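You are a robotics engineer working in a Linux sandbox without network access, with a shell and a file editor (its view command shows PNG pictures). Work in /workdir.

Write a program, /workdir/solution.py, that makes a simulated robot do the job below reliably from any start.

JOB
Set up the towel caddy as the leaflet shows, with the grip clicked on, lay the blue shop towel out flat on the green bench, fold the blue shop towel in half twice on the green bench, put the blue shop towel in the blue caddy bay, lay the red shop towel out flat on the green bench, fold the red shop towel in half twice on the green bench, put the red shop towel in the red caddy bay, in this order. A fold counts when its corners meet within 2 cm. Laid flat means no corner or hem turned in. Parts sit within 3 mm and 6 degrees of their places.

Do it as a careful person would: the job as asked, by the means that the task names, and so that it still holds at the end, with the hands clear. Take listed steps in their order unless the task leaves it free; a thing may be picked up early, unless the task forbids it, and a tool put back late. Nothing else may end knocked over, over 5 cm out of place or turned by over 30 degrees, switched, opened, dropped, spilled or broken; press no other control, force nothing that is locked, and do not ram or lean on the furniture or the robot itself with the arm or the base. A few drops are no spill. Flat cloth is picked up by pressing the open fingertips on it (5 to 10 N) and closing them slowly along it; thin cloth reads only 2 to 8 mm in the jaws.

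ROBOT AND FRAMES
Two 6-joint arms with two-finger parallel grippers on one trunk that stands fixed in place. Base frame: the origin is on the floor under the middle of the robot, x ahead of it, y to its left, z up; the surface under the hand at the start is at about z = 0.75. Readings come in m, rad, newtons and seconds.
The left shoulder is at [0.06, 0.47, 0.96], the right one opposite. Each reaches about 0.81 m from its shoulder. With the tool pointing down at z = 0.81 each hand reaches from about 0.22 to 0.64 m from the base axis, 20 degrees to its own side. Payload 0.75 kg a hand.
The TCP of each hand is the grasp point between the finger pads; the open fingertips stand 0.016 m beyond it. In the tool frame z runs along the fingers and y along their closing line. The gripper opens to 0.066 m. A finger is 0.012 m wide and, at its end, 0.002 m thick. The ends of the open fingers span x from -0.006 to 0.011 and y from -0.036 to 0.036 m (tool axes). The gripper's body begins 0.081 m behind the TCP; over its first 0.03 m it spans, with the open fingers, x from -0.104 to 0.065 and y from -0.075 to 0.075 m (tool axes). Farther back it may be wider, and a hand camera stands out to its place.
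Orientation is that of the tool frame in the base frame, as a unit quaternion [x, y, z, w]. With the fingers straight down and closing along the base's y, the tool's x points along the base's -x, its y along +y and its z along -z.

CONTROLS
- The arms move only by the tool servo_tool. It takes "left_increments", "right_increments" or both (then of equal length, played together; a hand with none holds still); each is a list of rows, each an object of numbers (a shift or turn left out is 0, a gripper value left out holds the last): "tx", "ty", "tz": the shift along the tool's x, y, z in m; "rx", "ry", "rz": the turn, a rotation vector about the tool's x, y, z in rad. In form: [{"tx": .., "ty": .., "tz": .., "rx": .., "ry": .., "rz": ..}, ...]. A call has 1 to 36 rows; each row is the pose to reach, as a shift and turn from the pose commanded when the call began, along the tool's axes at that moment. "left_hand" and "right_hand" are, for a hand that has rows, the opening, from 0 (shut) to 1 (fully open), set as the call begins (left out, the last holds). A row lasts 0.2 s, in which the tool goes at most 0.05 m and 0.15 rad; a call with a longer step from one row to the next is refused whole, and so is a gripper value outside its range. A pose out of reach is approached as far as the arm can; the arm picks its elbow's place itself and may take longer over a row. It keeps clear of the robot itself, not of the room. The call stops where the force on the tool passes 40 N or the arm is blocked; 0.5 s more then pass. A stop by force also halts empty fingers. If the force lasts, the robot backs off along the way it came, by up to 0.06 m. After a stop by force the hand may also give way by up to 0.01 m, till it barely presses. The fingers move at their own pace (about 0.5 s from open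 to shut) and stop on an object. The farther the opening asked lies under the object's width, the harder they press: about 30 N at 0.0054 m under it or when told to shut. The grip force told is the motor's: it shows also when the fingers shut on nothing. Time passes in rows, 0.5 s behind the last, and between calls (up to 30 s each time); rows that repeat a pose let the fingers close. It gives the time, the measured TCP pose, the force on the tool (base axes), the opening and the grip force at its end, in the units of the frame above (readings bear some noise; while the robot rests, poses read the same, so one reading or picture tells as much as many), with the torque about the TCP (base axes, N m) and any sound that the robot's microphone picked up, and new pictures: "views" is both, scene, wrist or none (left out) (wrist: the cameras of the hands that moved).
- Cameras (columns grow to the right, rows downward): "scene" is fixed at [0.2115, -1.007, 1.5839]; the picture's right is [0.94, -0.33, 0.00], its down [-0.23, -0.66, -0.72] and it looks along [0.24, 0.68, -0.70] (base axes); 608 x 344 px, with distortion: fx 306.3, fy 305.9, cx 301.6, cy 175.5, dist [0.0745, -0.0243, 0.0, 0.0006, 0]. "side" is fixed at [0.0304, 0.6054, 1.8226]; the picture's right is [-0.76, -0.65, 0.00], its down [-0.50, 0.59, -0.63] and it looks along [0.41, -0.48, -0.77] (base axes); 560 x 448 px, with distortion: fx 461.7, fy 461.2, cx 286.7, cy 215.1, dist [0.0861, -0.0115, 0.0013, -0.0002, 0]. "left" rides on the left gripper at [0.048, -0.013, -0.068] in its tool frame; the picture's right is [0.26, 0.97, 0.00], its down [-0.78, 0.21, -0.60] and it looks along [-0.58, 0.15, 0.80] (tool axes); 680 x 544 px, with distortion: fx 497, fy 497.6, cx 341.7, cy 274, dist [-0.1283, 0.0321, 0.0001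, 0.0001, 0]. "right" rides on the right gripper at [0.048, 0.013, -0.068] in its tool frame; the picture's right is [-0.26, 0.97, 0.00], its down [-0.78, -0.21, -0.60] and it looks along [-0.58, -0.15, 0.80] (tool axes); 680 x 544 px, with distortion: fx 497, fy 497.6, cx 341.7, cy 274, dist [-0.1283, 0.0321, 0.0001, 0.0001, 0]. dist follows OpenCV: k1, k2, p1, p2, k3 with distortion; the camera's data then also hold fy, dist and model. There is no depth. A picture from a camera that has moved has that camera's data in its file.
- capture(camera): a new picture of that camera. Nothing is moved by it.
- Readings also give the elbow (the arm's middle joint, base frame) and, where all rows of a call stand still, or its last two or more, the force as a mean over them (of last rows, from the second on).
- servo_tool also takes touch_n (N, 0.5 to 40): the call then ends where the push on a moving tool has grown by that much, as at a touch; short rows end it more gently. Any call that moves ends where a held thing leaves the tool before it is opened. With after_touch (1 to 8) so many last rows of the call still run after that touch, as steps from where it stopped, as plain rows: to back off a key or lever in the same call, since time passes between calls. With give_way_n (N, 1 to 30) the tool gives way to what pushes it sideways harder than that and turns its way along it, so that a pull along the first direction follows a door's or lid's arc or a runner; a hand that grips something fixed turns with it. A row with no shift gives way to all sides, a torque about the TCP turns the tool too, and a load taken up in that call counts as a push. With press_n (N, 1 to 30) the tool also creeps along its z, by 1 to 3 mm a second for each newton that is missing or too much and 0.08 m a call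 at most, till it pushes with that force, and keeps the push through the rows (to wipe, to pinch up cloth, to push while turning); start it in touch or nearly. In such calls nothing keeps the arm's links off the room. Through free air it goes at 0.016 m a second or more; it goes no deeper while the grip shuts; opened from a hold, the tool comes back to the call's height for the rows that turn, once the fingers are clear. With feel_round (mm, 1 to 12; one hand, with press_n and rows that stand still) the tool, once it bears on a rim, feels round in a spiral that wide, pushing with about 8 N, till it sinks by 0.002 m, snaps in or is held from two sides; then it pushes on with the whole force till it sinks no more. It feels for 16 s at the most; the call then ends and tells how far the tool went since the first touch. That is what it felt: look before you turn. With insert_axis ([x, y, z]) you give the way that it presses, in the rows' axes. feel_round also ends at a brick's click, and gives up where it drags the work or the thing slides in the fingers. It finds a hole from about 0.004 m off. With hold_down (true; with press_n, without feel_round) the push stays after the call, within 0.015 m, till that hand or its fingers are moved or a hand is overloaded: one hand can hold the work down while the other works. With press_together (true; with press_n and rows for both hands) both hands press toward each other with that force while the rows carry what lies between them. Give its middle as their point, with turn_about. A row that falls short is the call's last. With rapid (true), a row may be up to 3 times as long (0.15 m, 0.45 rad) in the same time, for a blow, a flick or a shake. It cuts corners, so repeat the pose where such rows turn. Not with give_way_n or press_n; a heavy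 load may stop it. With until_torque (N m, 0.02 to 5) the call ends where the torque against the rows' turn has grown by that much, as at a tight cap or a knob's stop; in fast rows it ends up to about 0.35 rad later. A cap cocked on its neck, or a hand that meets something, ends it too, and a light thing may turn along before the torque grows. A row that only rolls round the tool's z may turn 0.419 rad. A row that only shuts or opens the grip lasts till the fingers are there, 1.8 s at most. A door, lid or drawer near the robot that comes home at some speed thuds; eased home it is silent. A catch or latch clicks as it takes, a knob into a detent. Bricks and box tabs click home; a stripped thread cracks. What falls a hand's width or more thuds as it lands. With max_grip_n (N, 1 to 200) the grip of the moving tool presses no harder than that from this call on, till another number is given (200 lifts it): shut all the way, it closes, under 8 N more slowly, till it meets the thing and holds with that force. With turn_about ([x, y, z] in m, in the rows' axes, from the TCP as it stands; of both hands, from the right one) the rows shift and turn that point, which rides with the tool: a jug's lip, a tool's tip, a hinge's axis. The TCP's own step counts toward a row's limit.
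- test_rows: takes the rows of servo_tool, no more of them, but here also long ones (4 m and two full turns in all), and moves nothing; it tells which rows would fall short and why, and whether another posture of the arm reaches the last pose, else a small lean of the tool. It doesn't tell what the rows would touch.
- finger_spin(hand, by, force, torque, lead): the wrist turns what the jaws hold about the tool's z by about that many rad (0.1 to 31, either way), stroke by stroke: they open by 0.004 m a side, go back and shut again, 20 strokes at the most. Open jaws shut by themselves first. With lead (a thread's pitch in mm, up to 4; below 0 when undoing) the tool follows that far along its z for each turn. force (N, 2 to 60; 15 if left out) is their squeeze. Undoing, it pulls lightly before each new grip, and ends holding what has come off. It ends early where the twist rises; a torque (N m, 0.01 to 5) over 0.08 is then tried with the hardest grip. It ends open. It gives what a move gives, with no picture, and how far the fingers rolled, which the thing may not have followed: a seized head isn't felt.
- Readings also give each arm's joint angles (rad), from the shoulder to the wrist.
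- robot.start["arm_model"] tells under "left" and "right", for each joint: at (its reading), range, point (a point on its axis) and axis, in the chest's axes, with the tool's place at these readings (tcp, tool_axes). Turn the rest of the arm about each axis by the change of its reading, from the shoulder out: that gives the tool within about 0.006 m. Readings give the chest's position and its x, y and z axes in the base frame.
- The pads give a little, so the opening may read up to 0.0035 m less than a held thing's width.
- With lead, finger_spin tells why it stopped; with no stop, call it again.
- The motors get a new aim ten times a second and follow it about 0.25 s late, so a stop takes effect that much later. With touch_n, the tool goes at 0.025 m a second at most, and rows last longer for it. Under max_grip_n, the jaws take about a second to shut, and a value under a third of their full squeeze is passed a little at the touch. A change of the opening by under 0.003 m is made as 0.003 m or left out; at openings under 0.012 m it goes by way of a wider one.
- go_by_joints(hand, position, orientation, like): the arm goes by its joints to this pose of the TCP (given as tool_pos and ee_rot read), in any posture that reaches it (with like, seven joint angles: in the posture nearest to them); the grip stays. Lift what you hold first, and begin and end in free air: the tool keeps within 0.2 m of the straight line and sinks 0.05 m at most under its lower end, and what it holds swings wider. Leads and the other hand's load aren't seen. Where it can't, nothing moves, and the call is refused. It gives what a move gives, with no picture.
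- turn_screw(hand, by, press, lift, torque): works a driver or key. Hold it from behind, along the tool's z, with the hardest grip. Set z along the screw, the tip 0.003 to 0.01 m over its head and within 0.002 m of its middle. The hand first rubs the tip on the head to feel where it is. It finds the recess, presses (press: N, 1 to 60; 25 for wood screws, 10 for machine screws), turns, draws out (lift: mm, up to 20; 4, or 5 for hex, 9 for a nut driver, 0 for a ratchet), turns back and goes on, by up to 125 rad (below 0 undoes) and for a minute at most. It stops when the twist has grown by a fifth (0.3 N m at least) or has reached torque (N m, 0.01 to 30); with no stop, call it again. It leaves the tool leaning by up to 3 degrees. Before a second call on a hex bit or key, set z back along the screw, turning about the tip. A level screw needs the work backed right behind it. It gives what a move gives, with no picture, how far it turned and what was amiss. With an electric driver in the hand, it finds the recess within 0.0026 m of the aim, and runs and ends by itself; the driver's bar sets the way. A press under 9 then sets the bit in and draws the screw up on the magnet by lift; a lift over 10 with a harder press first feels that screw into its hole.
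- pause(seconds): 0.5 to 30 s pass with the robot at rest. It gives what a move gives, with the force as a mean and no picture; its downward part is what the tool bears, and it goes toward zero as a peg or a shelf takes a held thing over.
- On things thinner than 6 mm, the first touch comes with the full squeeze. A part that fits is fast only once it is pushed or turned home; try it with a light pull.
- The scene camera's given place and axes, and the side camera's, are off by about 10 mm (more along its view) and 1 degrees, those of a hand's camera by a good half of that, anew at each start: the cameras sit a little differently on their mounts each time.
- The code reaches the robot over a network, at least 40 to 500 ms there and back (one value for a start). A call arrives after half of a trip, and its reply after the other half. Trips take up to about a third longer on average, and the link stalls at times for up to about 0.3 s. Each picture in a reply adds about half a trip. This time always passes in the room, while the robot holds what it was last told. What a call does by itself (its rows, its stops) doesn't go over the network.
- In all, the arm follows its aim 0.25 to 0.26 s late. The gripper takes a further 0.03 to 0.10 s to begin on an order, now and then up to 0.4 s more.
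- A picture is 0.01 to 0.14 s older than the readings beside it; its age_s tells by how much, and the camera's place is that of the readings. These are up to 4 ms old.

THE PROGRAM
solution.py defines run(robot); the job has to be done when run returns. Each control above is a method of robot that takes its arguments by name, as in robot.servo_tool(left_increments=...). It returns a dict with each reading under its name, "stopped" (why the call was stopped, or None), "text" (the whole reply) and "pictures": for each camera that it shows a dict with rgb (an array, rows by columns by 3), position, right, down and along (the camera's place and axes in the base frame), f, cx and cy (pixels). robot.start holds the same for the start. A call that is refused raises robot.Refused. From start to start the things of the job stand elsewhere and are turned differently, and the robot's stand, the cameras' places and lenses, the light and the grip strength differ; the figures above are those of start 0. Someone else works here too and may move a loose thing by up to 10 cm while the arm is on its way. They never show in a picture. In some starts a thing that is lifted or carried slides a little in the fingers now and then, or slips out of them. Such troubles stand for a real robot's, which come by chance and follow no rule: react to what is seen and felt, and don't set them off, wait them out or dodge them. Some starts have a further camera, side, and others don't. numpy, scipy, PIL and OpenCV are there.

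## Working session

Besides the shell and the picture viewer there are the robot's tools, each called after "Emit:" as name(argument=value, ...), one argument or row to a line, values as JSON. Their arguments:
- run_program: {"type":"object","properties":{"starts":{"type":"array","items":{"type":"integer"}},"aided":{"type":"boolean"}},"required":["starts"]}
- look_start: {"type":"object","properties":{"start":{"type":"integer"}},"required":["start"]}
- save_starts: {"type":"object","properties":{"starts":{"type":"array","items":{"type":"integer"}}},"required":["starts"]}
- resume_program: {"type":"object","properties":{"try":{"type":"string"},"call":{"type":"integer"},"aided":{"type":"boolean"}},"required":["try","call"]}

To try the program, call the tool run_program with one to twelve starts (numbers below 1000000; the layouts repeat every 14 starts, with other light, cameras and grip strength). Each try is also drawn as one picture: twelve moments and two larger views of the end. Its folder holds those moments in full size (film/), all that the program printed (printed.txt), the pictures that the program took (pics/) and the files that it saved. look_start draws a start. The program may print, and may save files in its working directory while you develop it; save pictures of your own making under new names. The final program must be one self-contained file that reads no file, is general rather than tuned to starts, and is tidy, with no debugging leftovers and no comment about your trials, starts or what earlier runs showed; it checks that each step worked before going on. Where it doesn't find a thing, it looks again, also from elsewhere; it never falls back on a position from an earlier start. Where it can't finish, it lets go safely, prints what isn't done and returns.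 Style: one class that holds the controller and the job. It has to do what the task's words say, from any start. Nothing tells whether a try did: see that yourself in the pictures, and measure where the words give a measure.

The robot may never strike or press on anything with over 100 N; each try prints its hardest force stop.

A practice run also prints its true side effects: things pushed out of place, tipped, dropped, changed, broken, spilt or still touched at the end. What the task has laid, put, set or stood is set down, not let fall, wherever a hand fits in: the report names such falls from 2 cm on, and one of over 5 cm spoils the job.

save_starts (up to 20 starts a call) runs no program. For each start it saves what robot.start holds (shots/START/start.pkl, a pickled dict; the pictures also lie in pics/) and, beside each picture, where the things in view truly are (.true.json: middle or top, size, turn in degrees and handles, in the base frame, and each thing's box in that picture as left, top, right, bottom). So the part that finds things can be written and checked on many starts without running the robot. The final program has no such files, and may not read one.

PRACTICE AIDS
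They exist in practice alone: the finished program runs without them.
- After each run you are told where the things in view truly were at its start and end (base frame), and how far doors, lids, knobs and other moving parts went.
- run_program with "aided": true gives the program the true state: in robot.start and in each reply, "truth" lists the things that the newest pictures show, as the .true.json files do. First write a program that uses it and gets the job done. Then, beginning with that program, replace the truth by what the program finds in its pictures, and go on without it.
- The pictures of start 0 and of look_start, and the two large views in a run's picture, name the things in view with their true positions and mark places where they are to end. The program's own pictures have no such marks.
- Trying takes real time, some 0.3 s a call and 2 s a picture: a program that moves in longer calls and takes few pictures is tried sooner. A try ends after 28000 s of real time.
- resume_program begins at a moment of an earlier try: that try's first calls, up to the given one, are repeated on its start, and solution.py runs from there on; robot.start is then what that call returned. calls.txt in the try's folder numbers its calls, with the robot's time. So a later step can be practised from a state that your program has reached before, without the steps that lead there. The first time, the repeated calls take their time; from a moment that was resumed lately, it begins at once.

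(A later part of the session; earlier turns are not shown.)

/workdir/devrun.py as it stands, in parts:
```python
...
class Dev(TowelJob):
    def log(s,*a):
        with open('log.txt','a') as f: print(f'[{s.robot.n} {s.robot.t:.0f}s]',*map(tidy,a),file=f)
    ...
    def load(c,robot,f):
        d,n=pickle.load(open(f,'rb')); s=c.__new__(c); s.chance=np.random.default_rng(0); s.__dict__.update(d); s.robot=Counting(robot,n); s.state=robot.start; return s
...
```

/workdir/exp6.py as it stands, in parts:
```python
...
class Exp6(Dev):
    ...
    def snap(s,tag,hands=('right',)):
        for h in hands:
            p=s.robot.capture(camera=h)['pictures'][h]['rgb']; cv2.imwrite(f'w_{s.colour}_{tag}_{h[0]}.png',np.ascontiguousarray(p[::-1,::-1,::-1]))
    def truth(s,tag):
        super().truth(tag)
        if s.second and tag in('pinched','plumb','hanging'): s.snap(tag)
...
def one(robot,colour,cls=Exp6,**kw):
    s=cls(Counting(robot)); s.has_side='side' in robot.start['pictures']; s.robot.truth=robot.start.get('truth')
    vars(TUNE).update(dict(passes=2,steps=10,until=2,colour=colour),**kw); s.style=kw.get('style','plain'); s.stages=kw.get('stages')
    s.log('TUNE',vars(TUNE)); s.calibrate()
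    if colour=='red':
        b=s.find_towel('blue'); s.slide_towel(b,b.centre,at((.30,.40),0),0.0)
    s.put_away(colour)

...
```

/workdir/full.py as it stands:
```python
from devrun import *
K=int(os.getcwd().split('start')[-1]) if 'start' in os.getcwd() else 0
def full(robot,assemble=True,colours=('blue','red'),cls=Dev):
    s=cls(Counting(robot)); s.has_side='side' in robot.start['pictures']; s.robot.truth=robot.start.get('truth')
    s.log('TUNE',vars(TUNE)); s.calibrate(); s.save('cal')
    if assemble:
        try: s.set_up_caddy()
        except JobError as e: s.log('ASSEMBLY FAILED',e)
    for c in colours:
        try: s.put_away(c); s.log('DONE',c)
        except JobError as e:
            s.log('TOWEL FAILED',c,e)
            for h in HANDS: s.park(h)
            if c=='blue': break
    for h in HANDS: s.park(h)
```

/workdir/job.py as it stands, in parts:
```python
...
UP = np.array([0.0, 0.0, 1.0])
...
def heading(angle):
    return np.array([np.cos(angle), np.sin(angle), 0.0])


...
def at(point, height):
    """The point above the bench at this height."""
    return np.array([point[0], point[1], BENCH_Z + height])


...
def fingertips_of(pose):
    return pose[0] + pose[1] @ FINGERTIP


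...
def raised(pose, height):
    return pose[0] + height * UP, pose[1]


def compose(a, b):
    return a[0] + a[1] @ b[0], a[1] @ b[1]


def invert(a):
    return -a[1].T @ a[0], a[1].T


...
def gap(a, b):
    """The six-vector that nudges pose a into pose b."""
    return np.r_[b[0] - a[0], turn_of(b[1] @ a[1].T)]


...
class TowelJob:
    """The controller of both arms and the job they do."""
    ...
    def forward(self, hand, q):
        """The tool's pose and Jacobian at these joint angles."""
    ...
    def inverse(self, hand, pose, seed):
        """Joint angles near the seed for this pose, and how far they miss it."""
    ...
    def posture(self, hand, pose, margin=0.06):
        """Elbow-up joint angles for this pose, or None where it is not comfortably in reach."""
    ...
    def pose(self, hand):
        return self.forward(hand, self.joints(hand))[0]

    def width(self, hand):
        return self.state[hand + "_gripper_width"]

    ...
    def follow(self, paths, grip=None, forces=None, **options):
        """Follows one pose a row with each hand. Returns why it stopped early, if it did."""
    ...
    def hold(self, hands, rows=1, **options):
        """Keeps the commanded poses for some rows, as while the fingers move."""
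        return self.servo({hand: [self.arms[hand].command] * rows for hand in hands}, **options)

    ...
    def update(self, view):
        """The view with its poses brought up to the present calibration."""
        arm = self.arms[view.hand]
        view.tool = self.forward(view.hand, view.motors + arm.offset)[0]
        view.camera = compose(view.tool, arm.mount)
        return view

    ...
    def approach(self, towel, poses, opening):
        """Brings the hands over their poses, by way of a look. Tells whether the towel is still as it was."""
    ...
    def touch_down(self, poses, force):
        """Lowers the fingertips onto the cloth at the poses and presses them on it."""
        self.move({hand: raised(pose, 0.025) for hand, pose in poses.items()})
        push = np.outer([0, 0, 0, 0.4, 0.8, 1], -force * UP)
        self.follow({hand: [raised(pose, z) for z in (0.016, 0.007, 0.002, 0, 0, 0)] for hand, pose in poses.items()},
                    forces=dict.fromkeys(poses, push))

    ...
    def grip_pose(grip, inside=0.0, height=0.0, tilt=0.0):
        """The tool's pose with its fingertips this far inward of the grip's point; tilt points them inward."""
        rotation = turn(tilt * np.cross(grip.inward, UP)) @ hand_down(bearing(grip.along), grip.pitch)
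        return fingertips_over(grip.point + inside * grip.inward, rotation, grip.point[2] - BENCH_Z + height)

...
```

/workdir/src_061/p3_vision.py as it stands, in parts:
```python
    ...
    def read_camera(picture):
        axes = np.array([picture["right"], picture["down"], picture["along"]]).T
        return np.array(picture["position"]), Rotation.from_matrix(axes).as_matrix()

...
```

View /workdir/v/a.png

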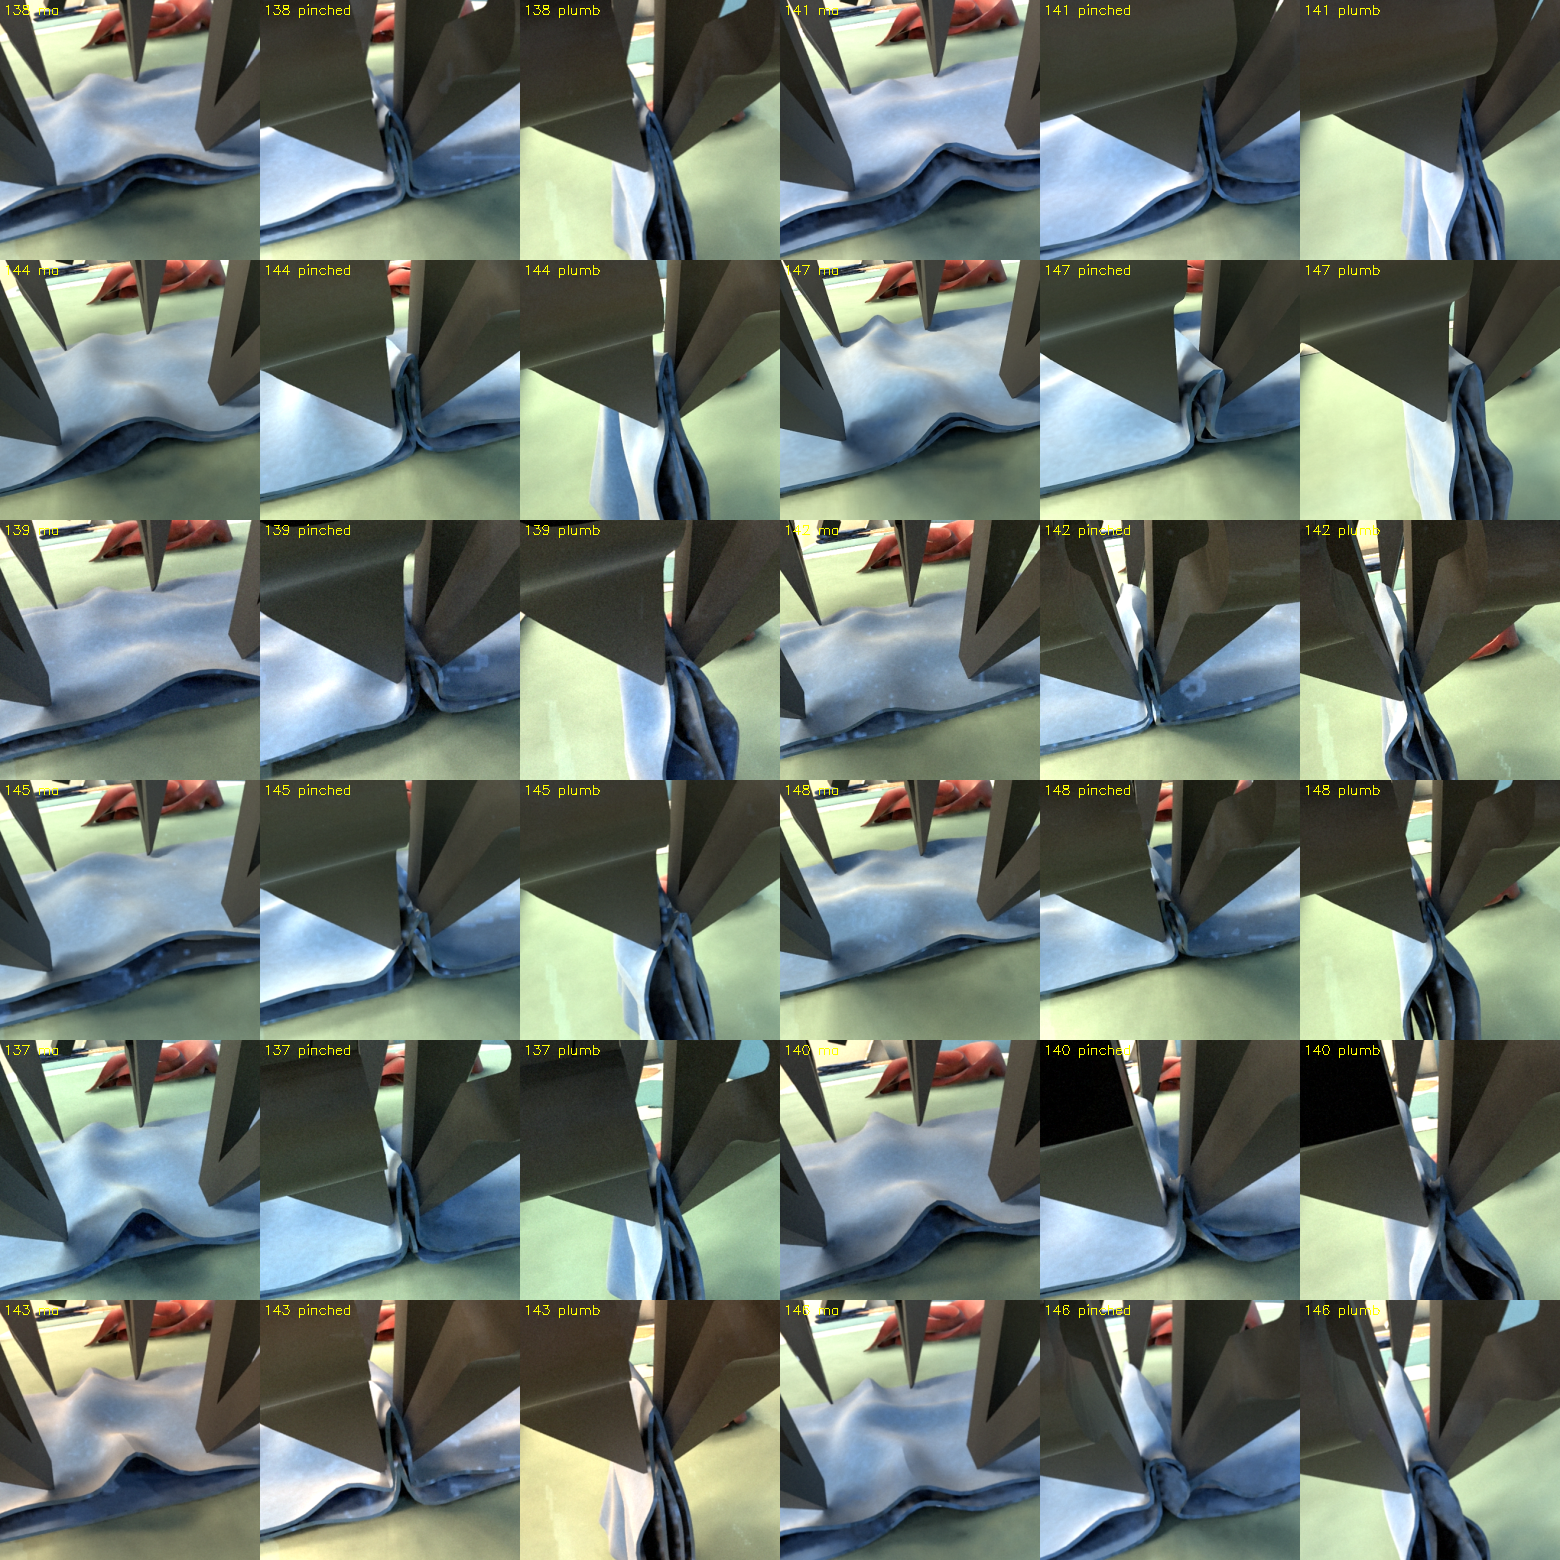

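```bash
cd /workdir; ls runs/068_start138 | head -50; ls runs/068_start138/pics | tail -22; tail -32 runs/068_start138/calls.txt | cut -c1-260; cat src/p4_calib.py | head -60
```

```text
blue_189.pkl
blue_216.pkl
blue_234.pkl
blue_271.pkl
blue_45.pkl
blue_99.pkl
calls.txt
film
film.png
log.txt
o_045.png
o_063.png
o_099.png
o_121.png
o_143.png
o_166.png
o_189.png
o_216.png
o_234.png
o_271.png
pics
printed.txt
solution.py
views
w_blue_hanging_r.png
w_blue_ma_r.png
w_blue_pinched_r.png
w_blue_plumb_r.png
276_right.json
276_right.png
285_right.json
285_right.png
288_side.json
288_side.png
289_right.json
289_right.png
292_side.json
292_side.png
293_right.json
293_right.png
296_side.json
296_side.png
297_right.json
297_right.png
304_right.json
304_right.png
308_left.json
308_left.png
310_left.json
310_left.png
240 378.7 s servo_tool
241 380.5 s servo_tool
242 382.0 s servo_tool
243 383.0 s servo_tool
244 384.3 s servo_tool
245 386.2 s servo_tool
246 387.2 s servo_tool
247 389.1 s servo_tool
248 389.2 s capture
249 395.1 s servo_tool
250 395.3 s capture
251 395.5 s capture
252 397.8 s servo_tool
253 398.9 s servo_tool
254 399.0 s capture
255 399.2 s capture
256 401.6 s servo_tool
257 402.6 s servo_tool
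258 402.8 s capture
259 403.0 s capture
260 406.5 s servo_tool
261 407.8 s servo_tool
262 409.0 s servo_tool
263 410.9 s servo_tool
264 413.3 s go_by_joints
265 415.1 s go_by_joints
266 415.2 s capture
267 417.9 s go_by_joints
268 420.9 s go_by_joints
269 421.0 s capture
270 424.8 s go_by_joints
271 425.0 s capture
    # ----------------------------------------------------------------- calibration

    def park(self, hand):
        if np.linalg.norm(self.pose(hand)[0] - PARKED[hand]) > 0.02:
            self.jump(hand, (np.array(PARKED[hand]), hand_down(0.0)))

    @staticmethod
    def search_caddy(view):
        """The rough pose that best matches the caddy's colours, anywhere on the bench."""
        step, points = 0.006, grid((0.0, -0.9), (1.0, 0.7), 0.006, 0.02)
        pixels = pixels_of(view, points)
        maps = {kind: sample(view.masks[kind], pixels) for kind in ("wood", "green", "red", "blue")}
        maps["tray"] = maps["wood"] - maps["green"]
        x, y = np.mgrid[-44:45, -44:45] * step
        best = (-np.inf,)
        for yaw in np.arange(-3.1, 3.2, 0.07):
            u, v = x * np.cos(yaw) + y * np.sin(yaw), y * np.cos(yaw) - x * np.sin(yaw)
            beyond = np.maximum(np.abs(u) - CADDY_U, np.abs(v) - CADDY_V)
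            kernels = {"tray": 2.0 * (beyond < 0) - (beyond < 0.03)}
            kernels.update({colour: 2.0 * (np.abs(u - middle) < 0.025) * (np.abs(v) < 0.055)
                            for colour, middle in LABELS.items()})
            score = sum(cv2.filter2D(maps[kind], -1, kernel) for kind, kernel in kernels.items())
            best = max(best, (float(score.max()), int(score.argmax()), yaw))
        return at(points.reshape(-1, 3)[best[1]], 0), turn([0, 0, best[2]])

    def sight_caddy(self, view, guess, doubt=0.025):
        """The best fit of the caddy's edges near a guessed pose, or None."""
        starts = [compose(guess, (doubt * np.array([u, v, 0]), np.eye(3)))
                  for u, v in ((0, 0), (1, 0), (-1, 0), (0, 1), (0, -1))[:5 if doubt else 1]]
        fits = [self.fit_model(view, start, self.caddy_edges, (30, 16, 8, 4, 3)[0 if doubt else 2:],
                               [0.03] * 3 + [0.1] * 3) for start in starts]
        return max((fit for fit in fits if fit and fit.support > 70), key=lambda fit: fit.support, default=None)

    def sight_fingers(self, view):
        """The camera's pose in the tool frame, from the fingers' outline. None if that is unclear."""
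        fit = self.fit_model(view, view.tool, lambda eye: self.finger_edges(view.width), (80, 50, 30, 16, 8, 4, 3),
                             [0.01] * 3 + [0.02] * 3)
        return fit if fit and fit.support > max(50, 0.85 * fit.traced) else None

    def solve_calibration(self, sights, finger_sights):
        """Joint offsets, camera mounts, shoulder poses and the caddy's place that explain the fits.

        Returns each sight's misfit in standard deviations.
        """
        def whitener(fit, floor):
            covariance = 0.15 * np.linalg.inv(fit.information + np.eye(6)) + np.diag(np.repeat(floor, 3) ** 2)
            return np.linalg.cholesky(np.linalg.inv(covariance)).T

        def misfits(x):
            for arm, own in zip(self.arms.values(), (x[:17], x[17:34])):
                tilt = turn([own[15], own[16], 0])
                arm.offset, arm.mount, arm.lost = own[:6], nudge(arm.read_mount, own[6:12]), True
                arm.base = (own[12:15] + arm.points[1] - tilt @ arm.points[1], tilt)
            self.caddy = (at(guess[0][:2] + x[34:36], 0), turn([0, 0, bearing(guess[1][:, 0]) + x[36]]))
            rows = []
            for fit, weight in zip(sights + finger_sights, weights):
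                arm = self.arms[fit.view.hand]
                camera = arm.mount
                if len(rows) < len(sights):
                    tool = self.forward(fit.view.hand, fit.view.motors + arm.offset)[0]
```

```bash
cd /workdir && cat runs/068_start138/pics/285_right.json; grep -n "def read_camera" -A8 src/p3_vision.py; grep -n "def look" -A22 src/p3_vision.py; cat > t40.py <<'E'
import sys,glob,json
from devrun import *
for d in sorted(glob.glob(f'runs/{sys.argv[1]}*')):
    P=sorted(glob.glob(d+'/blue_*.pkl')+glob.glob(d+'/red_*.pkl'))
    if not P: continue
    D,n=pickle.load(open(P[0],'rb')); s=Dev.__new__(Dev); s.__dict__.update(D); arm=s.arms['right']; out=[]
    for f in sorted(glob.glob(d+'/pics/*_right.json'))[-7:]:
        j=json.load(open(f)); cam=s.read_camera(j); tool=compose(cam,invert(arm.read_mount))
        if tool[0][2]>.78: continue
        t=compose(arm.base,tool); q0=s.posture('right',t,0.0); q=s.inverse('right',t,q0)[0]+arm.offset; p=s.forward('right',q)[0]
        y=p[1][:,1]; y=y*np.sign(y[0]); out.append('roll(far up) %5.1f mrad pitch %.2f tip %s'%(1000*y[2],np.arccos(-p[1][2,2]),((fingertips_of(p)-[0,0,.75])*1000).round(1)))
    print(d[-3:],*out)
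E
python3 t40.py 068
```

```text
{"position": [0.3925, -0.1376, 0.7995], "right": [-0.9907, 0.115, 0.0724], "down": [0.1141, 0.4155, 0.9025], "along": [0.0737, 0.9023, -0.4247], "f": 497.0, "cx": 341.7, "cy": 274.0, "fy": 497.6, "dist": [-0.1283, 0.0321, 0.0001, 0.0001, 0], "model": "radial", "age_s": 0.051}4:    def read_camera(picture):
5-        axes = np.array([picture["right"], picture["down"], picture["along"]]).T
6-        return np.array(picture["position"]), Rotation.from_matrix(axes).as_matrix()
7-
8-    @staticmethod
9-    def white_balance(rgb):
10-        """Channel gains that give the bench its standard colour and brightness."""
11-        a, b, light = chroma(rgb, 2)
12-        bench = (light > 55) & (a > -0.34) & (a < 0.12) & (b > -0.45) & (b < -0.06) & (a + b < -0.22)
61:    def look(self, hand):
62-        return self.make_view(hand, self.robot.capture(camera=hand)["pictures"][hand])
63-
64-    def vantage(self, hand, target, distance, slant):
65-        """A reachable pose whose camera looks at the target, or None.
66-
67-        slant is the camera's wished offset from above the target, as a share of its height.
68-        """
69-        arm = self.arms[hand]
70-        wished, easy = -unit([*slant, 1]), unit(target - at((0.34, 0.6 * arm.points[1][1]), 0.3))
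71-        for share in np.linspace(0, 1, 11):
72-            along, options = unit(wished + share * (easy - wished)), []
73-            for spin in np.arange(-3, 3.1, 0.3):
74-                right = unit(np.cross(heading(spin), along))
75-                rotation = np.array([right, np.cross(along, right), along]).T
76-                pose = compose((target - distance * along, rotation), invert(arm.mount))
77-                q = self.posture(hand, pose, 0.15) if self.clear_of_room(pose) and pose[0][0] > 0.2 else None
78-                if q is not None and abs(q[5]) < 2.6 and abs(q[3]) < 1.3:
79-                    options.append((abs(q[3]) + 0.3 * abs(q[5]), pose))
80-            if options:
81-                return min(options, key=lambda option: option[0])[1]
82-        return None
83-
137 roll(far up)   6.6 mrad pitch 0.55 tip [405.8 -62.3   5.5] roll(far up)   7.2 mrad pitch 0.55 tip [406.4 -61.8   5.3]
138 roll(far up)   6.1 mrad pitch 0.55 tip [410.8 -60.5   5.8] roll(far up)  10.0 mrad pitch 0.55 tip [411.9 -59.5   6.1]
139 roll(far up)   4.1 mrad pitch 0.56 tip [406.2 -63.6   5.7] roll(far up)   9.4 mrad pitch 0.55 tip [406.9 -62.9   5.9]
140 roll(far up)   9.4 mrad pitch 0.61 tip [401.6 -61.3   5.9] roll(far up)  13.7 mrad pitch 0.61 tip [401.5 -60.    5.9]
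141 roll(far up)   6.1 mrad pitch 0.55 tip [409.6 -59.9   4.7] roll(far up)   8.8 mrad pitch 0.55 tip [410.1 -59.2   4.8]
142 roll(far up)   4.6 mrad pitch 0.56 tip [409.7 -61.5   5.6] roll(far up)   6.2 mrad pitch 0.56 tip [409.3 -60.8   5.5]
143 roll(far up)   6.1 mrad pitch 0.55 tip [407.1 -61.6   4.9] roll(far up)   9.2 mrad pitch 0.56 tip [407.9 -59.9   5.3]
144 roll(far up)   4.7 mrad pitch 0.56 tip [405.8 -60.9   5.5] roll(far up)   9.0 mrad pitch 0.55 tip [407.5 -60.4   5.6]
145 roll(far up)   3.3 mrad pitch 0.56 tip [406.5 -59.2   5.8] roll(far up)   3.4 mrad pitch 0.55 tip [406.5 -58.6   5.7]
146 roll(far up)   5.4 mrad pitch 0.56 tip [407.3 -61.7   6.2] roll(far up)  10.1 mrad pitch 0.56 tip [408.5 -60.6   6.6]
147 roll(far up)   8.3 mrad pitch 0.56 tip [407.3 -64.3   5.7] roll(far up)  10.7 mrad pitch 0.56 tip [408.3 -63.4   5.8]
148 roll(far up)   5.5 mrad pitch 0.56 tip [405.5 -59.9   5.6] roll(far up)  11.0 mrad pitch 0.56 tip [405.9 -57.7   5.8]
```

```bash
cd /workdir && cat > exp8.py <<'E'
from exp6 import *
class Exp8(Exp6):
    recipe=None; F=10
    def pinch(s,towel,grips,bite,plies=1):
        s.second=plies==2
        if plies!=2: return Dev.pinch(s,towel,grips,bite,plies)
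        hands=list(grips); F=s.F; push=dict.fromkeys(hands,-F*UP)
        P=lambda tilts:{h:s.grip_pose(g,0,0,t) for (h,g),t in zip(grips.items(),tilts)}
        if not s.approach(towel,P([0,0]),1.0): return False
        s.touch_down(P([0,0]),F); Z=[]
        def rd(h):
            p=s.pose(h); y=p[1][:,1]*np.sign(p[1][0,1]); return fingertips_of(p)[2]*1000-750,y[2]*1000
        Z.append([rd(h) for h in hands])
        for t in (.045,-.045,.045):
            s.follow({h:[p]*2 for h,p in P([t,t]).items()},forces=push); Z.append([rd(h) for h in hands])
        Z=np.array(Z); c=(Z[2,:,0]-(Z[1,:,0]+Z[3,:,0])/2)/68
        s.log('ROCK',Z.transpose(1,0,2).round(2).tolist(),'c',c*1000)
        poses=P(np.clip(c,-.03,.03)); s.log('RECIPE',s.recipe)
        for k,(w0,w1) in enumerate(s.recipe):
            if k: s.follow({h:[poses[h]]*2 for h in hands})
            s.follow({h:[raised(poses[h],z) for z in (.002,.008,.016,.02)] for h in hands})
            s.hold(hands,1,grip=dict.fromkeys(hands,w0/66))
            s.touch_down(poses,F); s.log('pressed',[rd(h) for h in hands])
            if k: s.snap('ma')
            s.hold(hands,2,grip=dict.fromkeys(hands,w1/66),max_grip_n=30); s.log('closed',[rd(h) for h in hands])
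            if w1: s.snap('seed'); Dev.truth(s,'seeded')
        s.log("pinched", [(gap(poses[hand], s.pose(hand))[:3] * 1000, s.width(hand), grips[hand].pitch) for hand in grips])
        return all(map(s.holds_cloth,hands))
E
python3 - <<'E'
import sys; sys.path.insert(0,'/workdir')
from job import *
from types import SimpleNamespace as N
g=N(point=at((.4,-.06),0),along=heading(np.pi/2),inward=heading(0),pitch=.55)
p=TowelJob.grip_pose(g,0,0,.045); print(p[1][:,1],p[1][:,2])
E
cat > solution.py <<'E'
import sys; sys.path.insert(0,'/workdir')
from exp8 import *
@guarded
def run(robot):
    Exp8.recipe=[[(32,19),(53,0)],[(36,21),(55,0)]][K%2]
    one(robot,'blue',cls=Exp8,passes=3,steps=10)
E
cat dry2.py | head -40
```

```text
[-9.98987671e-01  6.12323400e-17 -4.49848140e-02] [ 0.03835066  0.52268723 -0.85166149]
"""kinematic dry run of the cloth code with a drawn towel"""
import sys,os,pickle,json,shutil; sys.path.insert(0,'/workdir')
src=open('/workdir/dry.py').read().split("shutil.rmtree")[0]; ARGS=sys.argv[1:]; sys.argv=sys.argv[:1]; exec(src)
from devrun import *
for a in ARGS: exec(a)
class Dry2(Dry):
    def capture(s,camera):
        o=super().capture(camera); p=o['pictures'][camera]; o['truth']=None
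        v=SimpleNamespace(lens=np.array([[p['f'],0,p['cx']],[0,p['fy'],p['cy']],[0,0,1]]),dist=np.array(p['dist']))
        im=np.zeros((544,680,3),np.uint8); im[:]=(105,120,93)
        P=np.concatenate([np.linspace(a,b,20) for a,b in zip(s.poly,np.roll(s.poly,-1,0))])
        cv2.fillPoly(im,[np.clip(project(v,TowelJob.read_camera(p),P)*16,-50000,50000).astype(np.int32)],(55,90,128),cv2.LINE_AA,4); p['rgb']=im; return o
def sq(x0,x1,y0,y1): return np.array([[x1,y0,.751],[x1,y1,.751],[x0,y1,.751],[x0,y0,.751]])
class D(Dev):
    def truth(s,tag):
        if tag=='hanging':
            w=np.ptp(R.poly[:,1])/2; s.pending=sq(.37,.50,-.015-w,-.015+w) if w<.1 else sq(.27,.40,-.015-w,-.015+w)
        if tag=='in bay': R.poly=(sq(-.17,-.03,-.07,.07)-[0,0,.75])@s.caddy[1].T+s.caddy[0]
    def slide_towel(s,T,p,g,a):
        s.pending=(R.poly-p)@turn(a*UP).T+g; return super().slide_towel(T,p,g,a)
    def find_towel(s,*a):
        R.poly=s.__dict__.pop('pending',R.poly); return super().find_towel(*a)
    def lay_out(s,h,w):
        super().lay_out(h,w); R.poly=sq(.29,.56,-.152,.122) if len(h)==2 else np.array([[.54,0,.751],[.3,.08,.751],[.2,-.02,.751],[.3,-.08,.751]])
    def mark(s,x): pass
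    def survey(s,P): return [s.view_caddy(*p) or print('NO VIEW',p) for p in P]
    def track_caddy(s,v): return True
shutil.rmtree('/tmp/dry',ignore_errors=True); os.makedirs('/tmp/dry'); os.chdir('/tmp/dry')
for poly in ([[.38,.222],[.33,.25],[.31,.33],[.265,.32],[.27,.19],[.245,.17],[.245,.111],[.3,.111],[.35,.16]],):
    R=Dry2(); R.poly=np.c_[poly,np.full(len(poly),.751)]; s=D(Counting(R))
    for a in s.arms.values(): a.gains=np.ones(3,np.float32)
    try:
        s.caddy=(at((.417,-.388),0),turn([0,0,.07])); s.put_away('blue')
    except Exception: s.log(traceback.format_exc())
print(''.join(l[:200].rstrip()+'\n' for l in open('log.txt') if 'MISS' not in l and 'unmoved' not in l and '~^' not in l))
```

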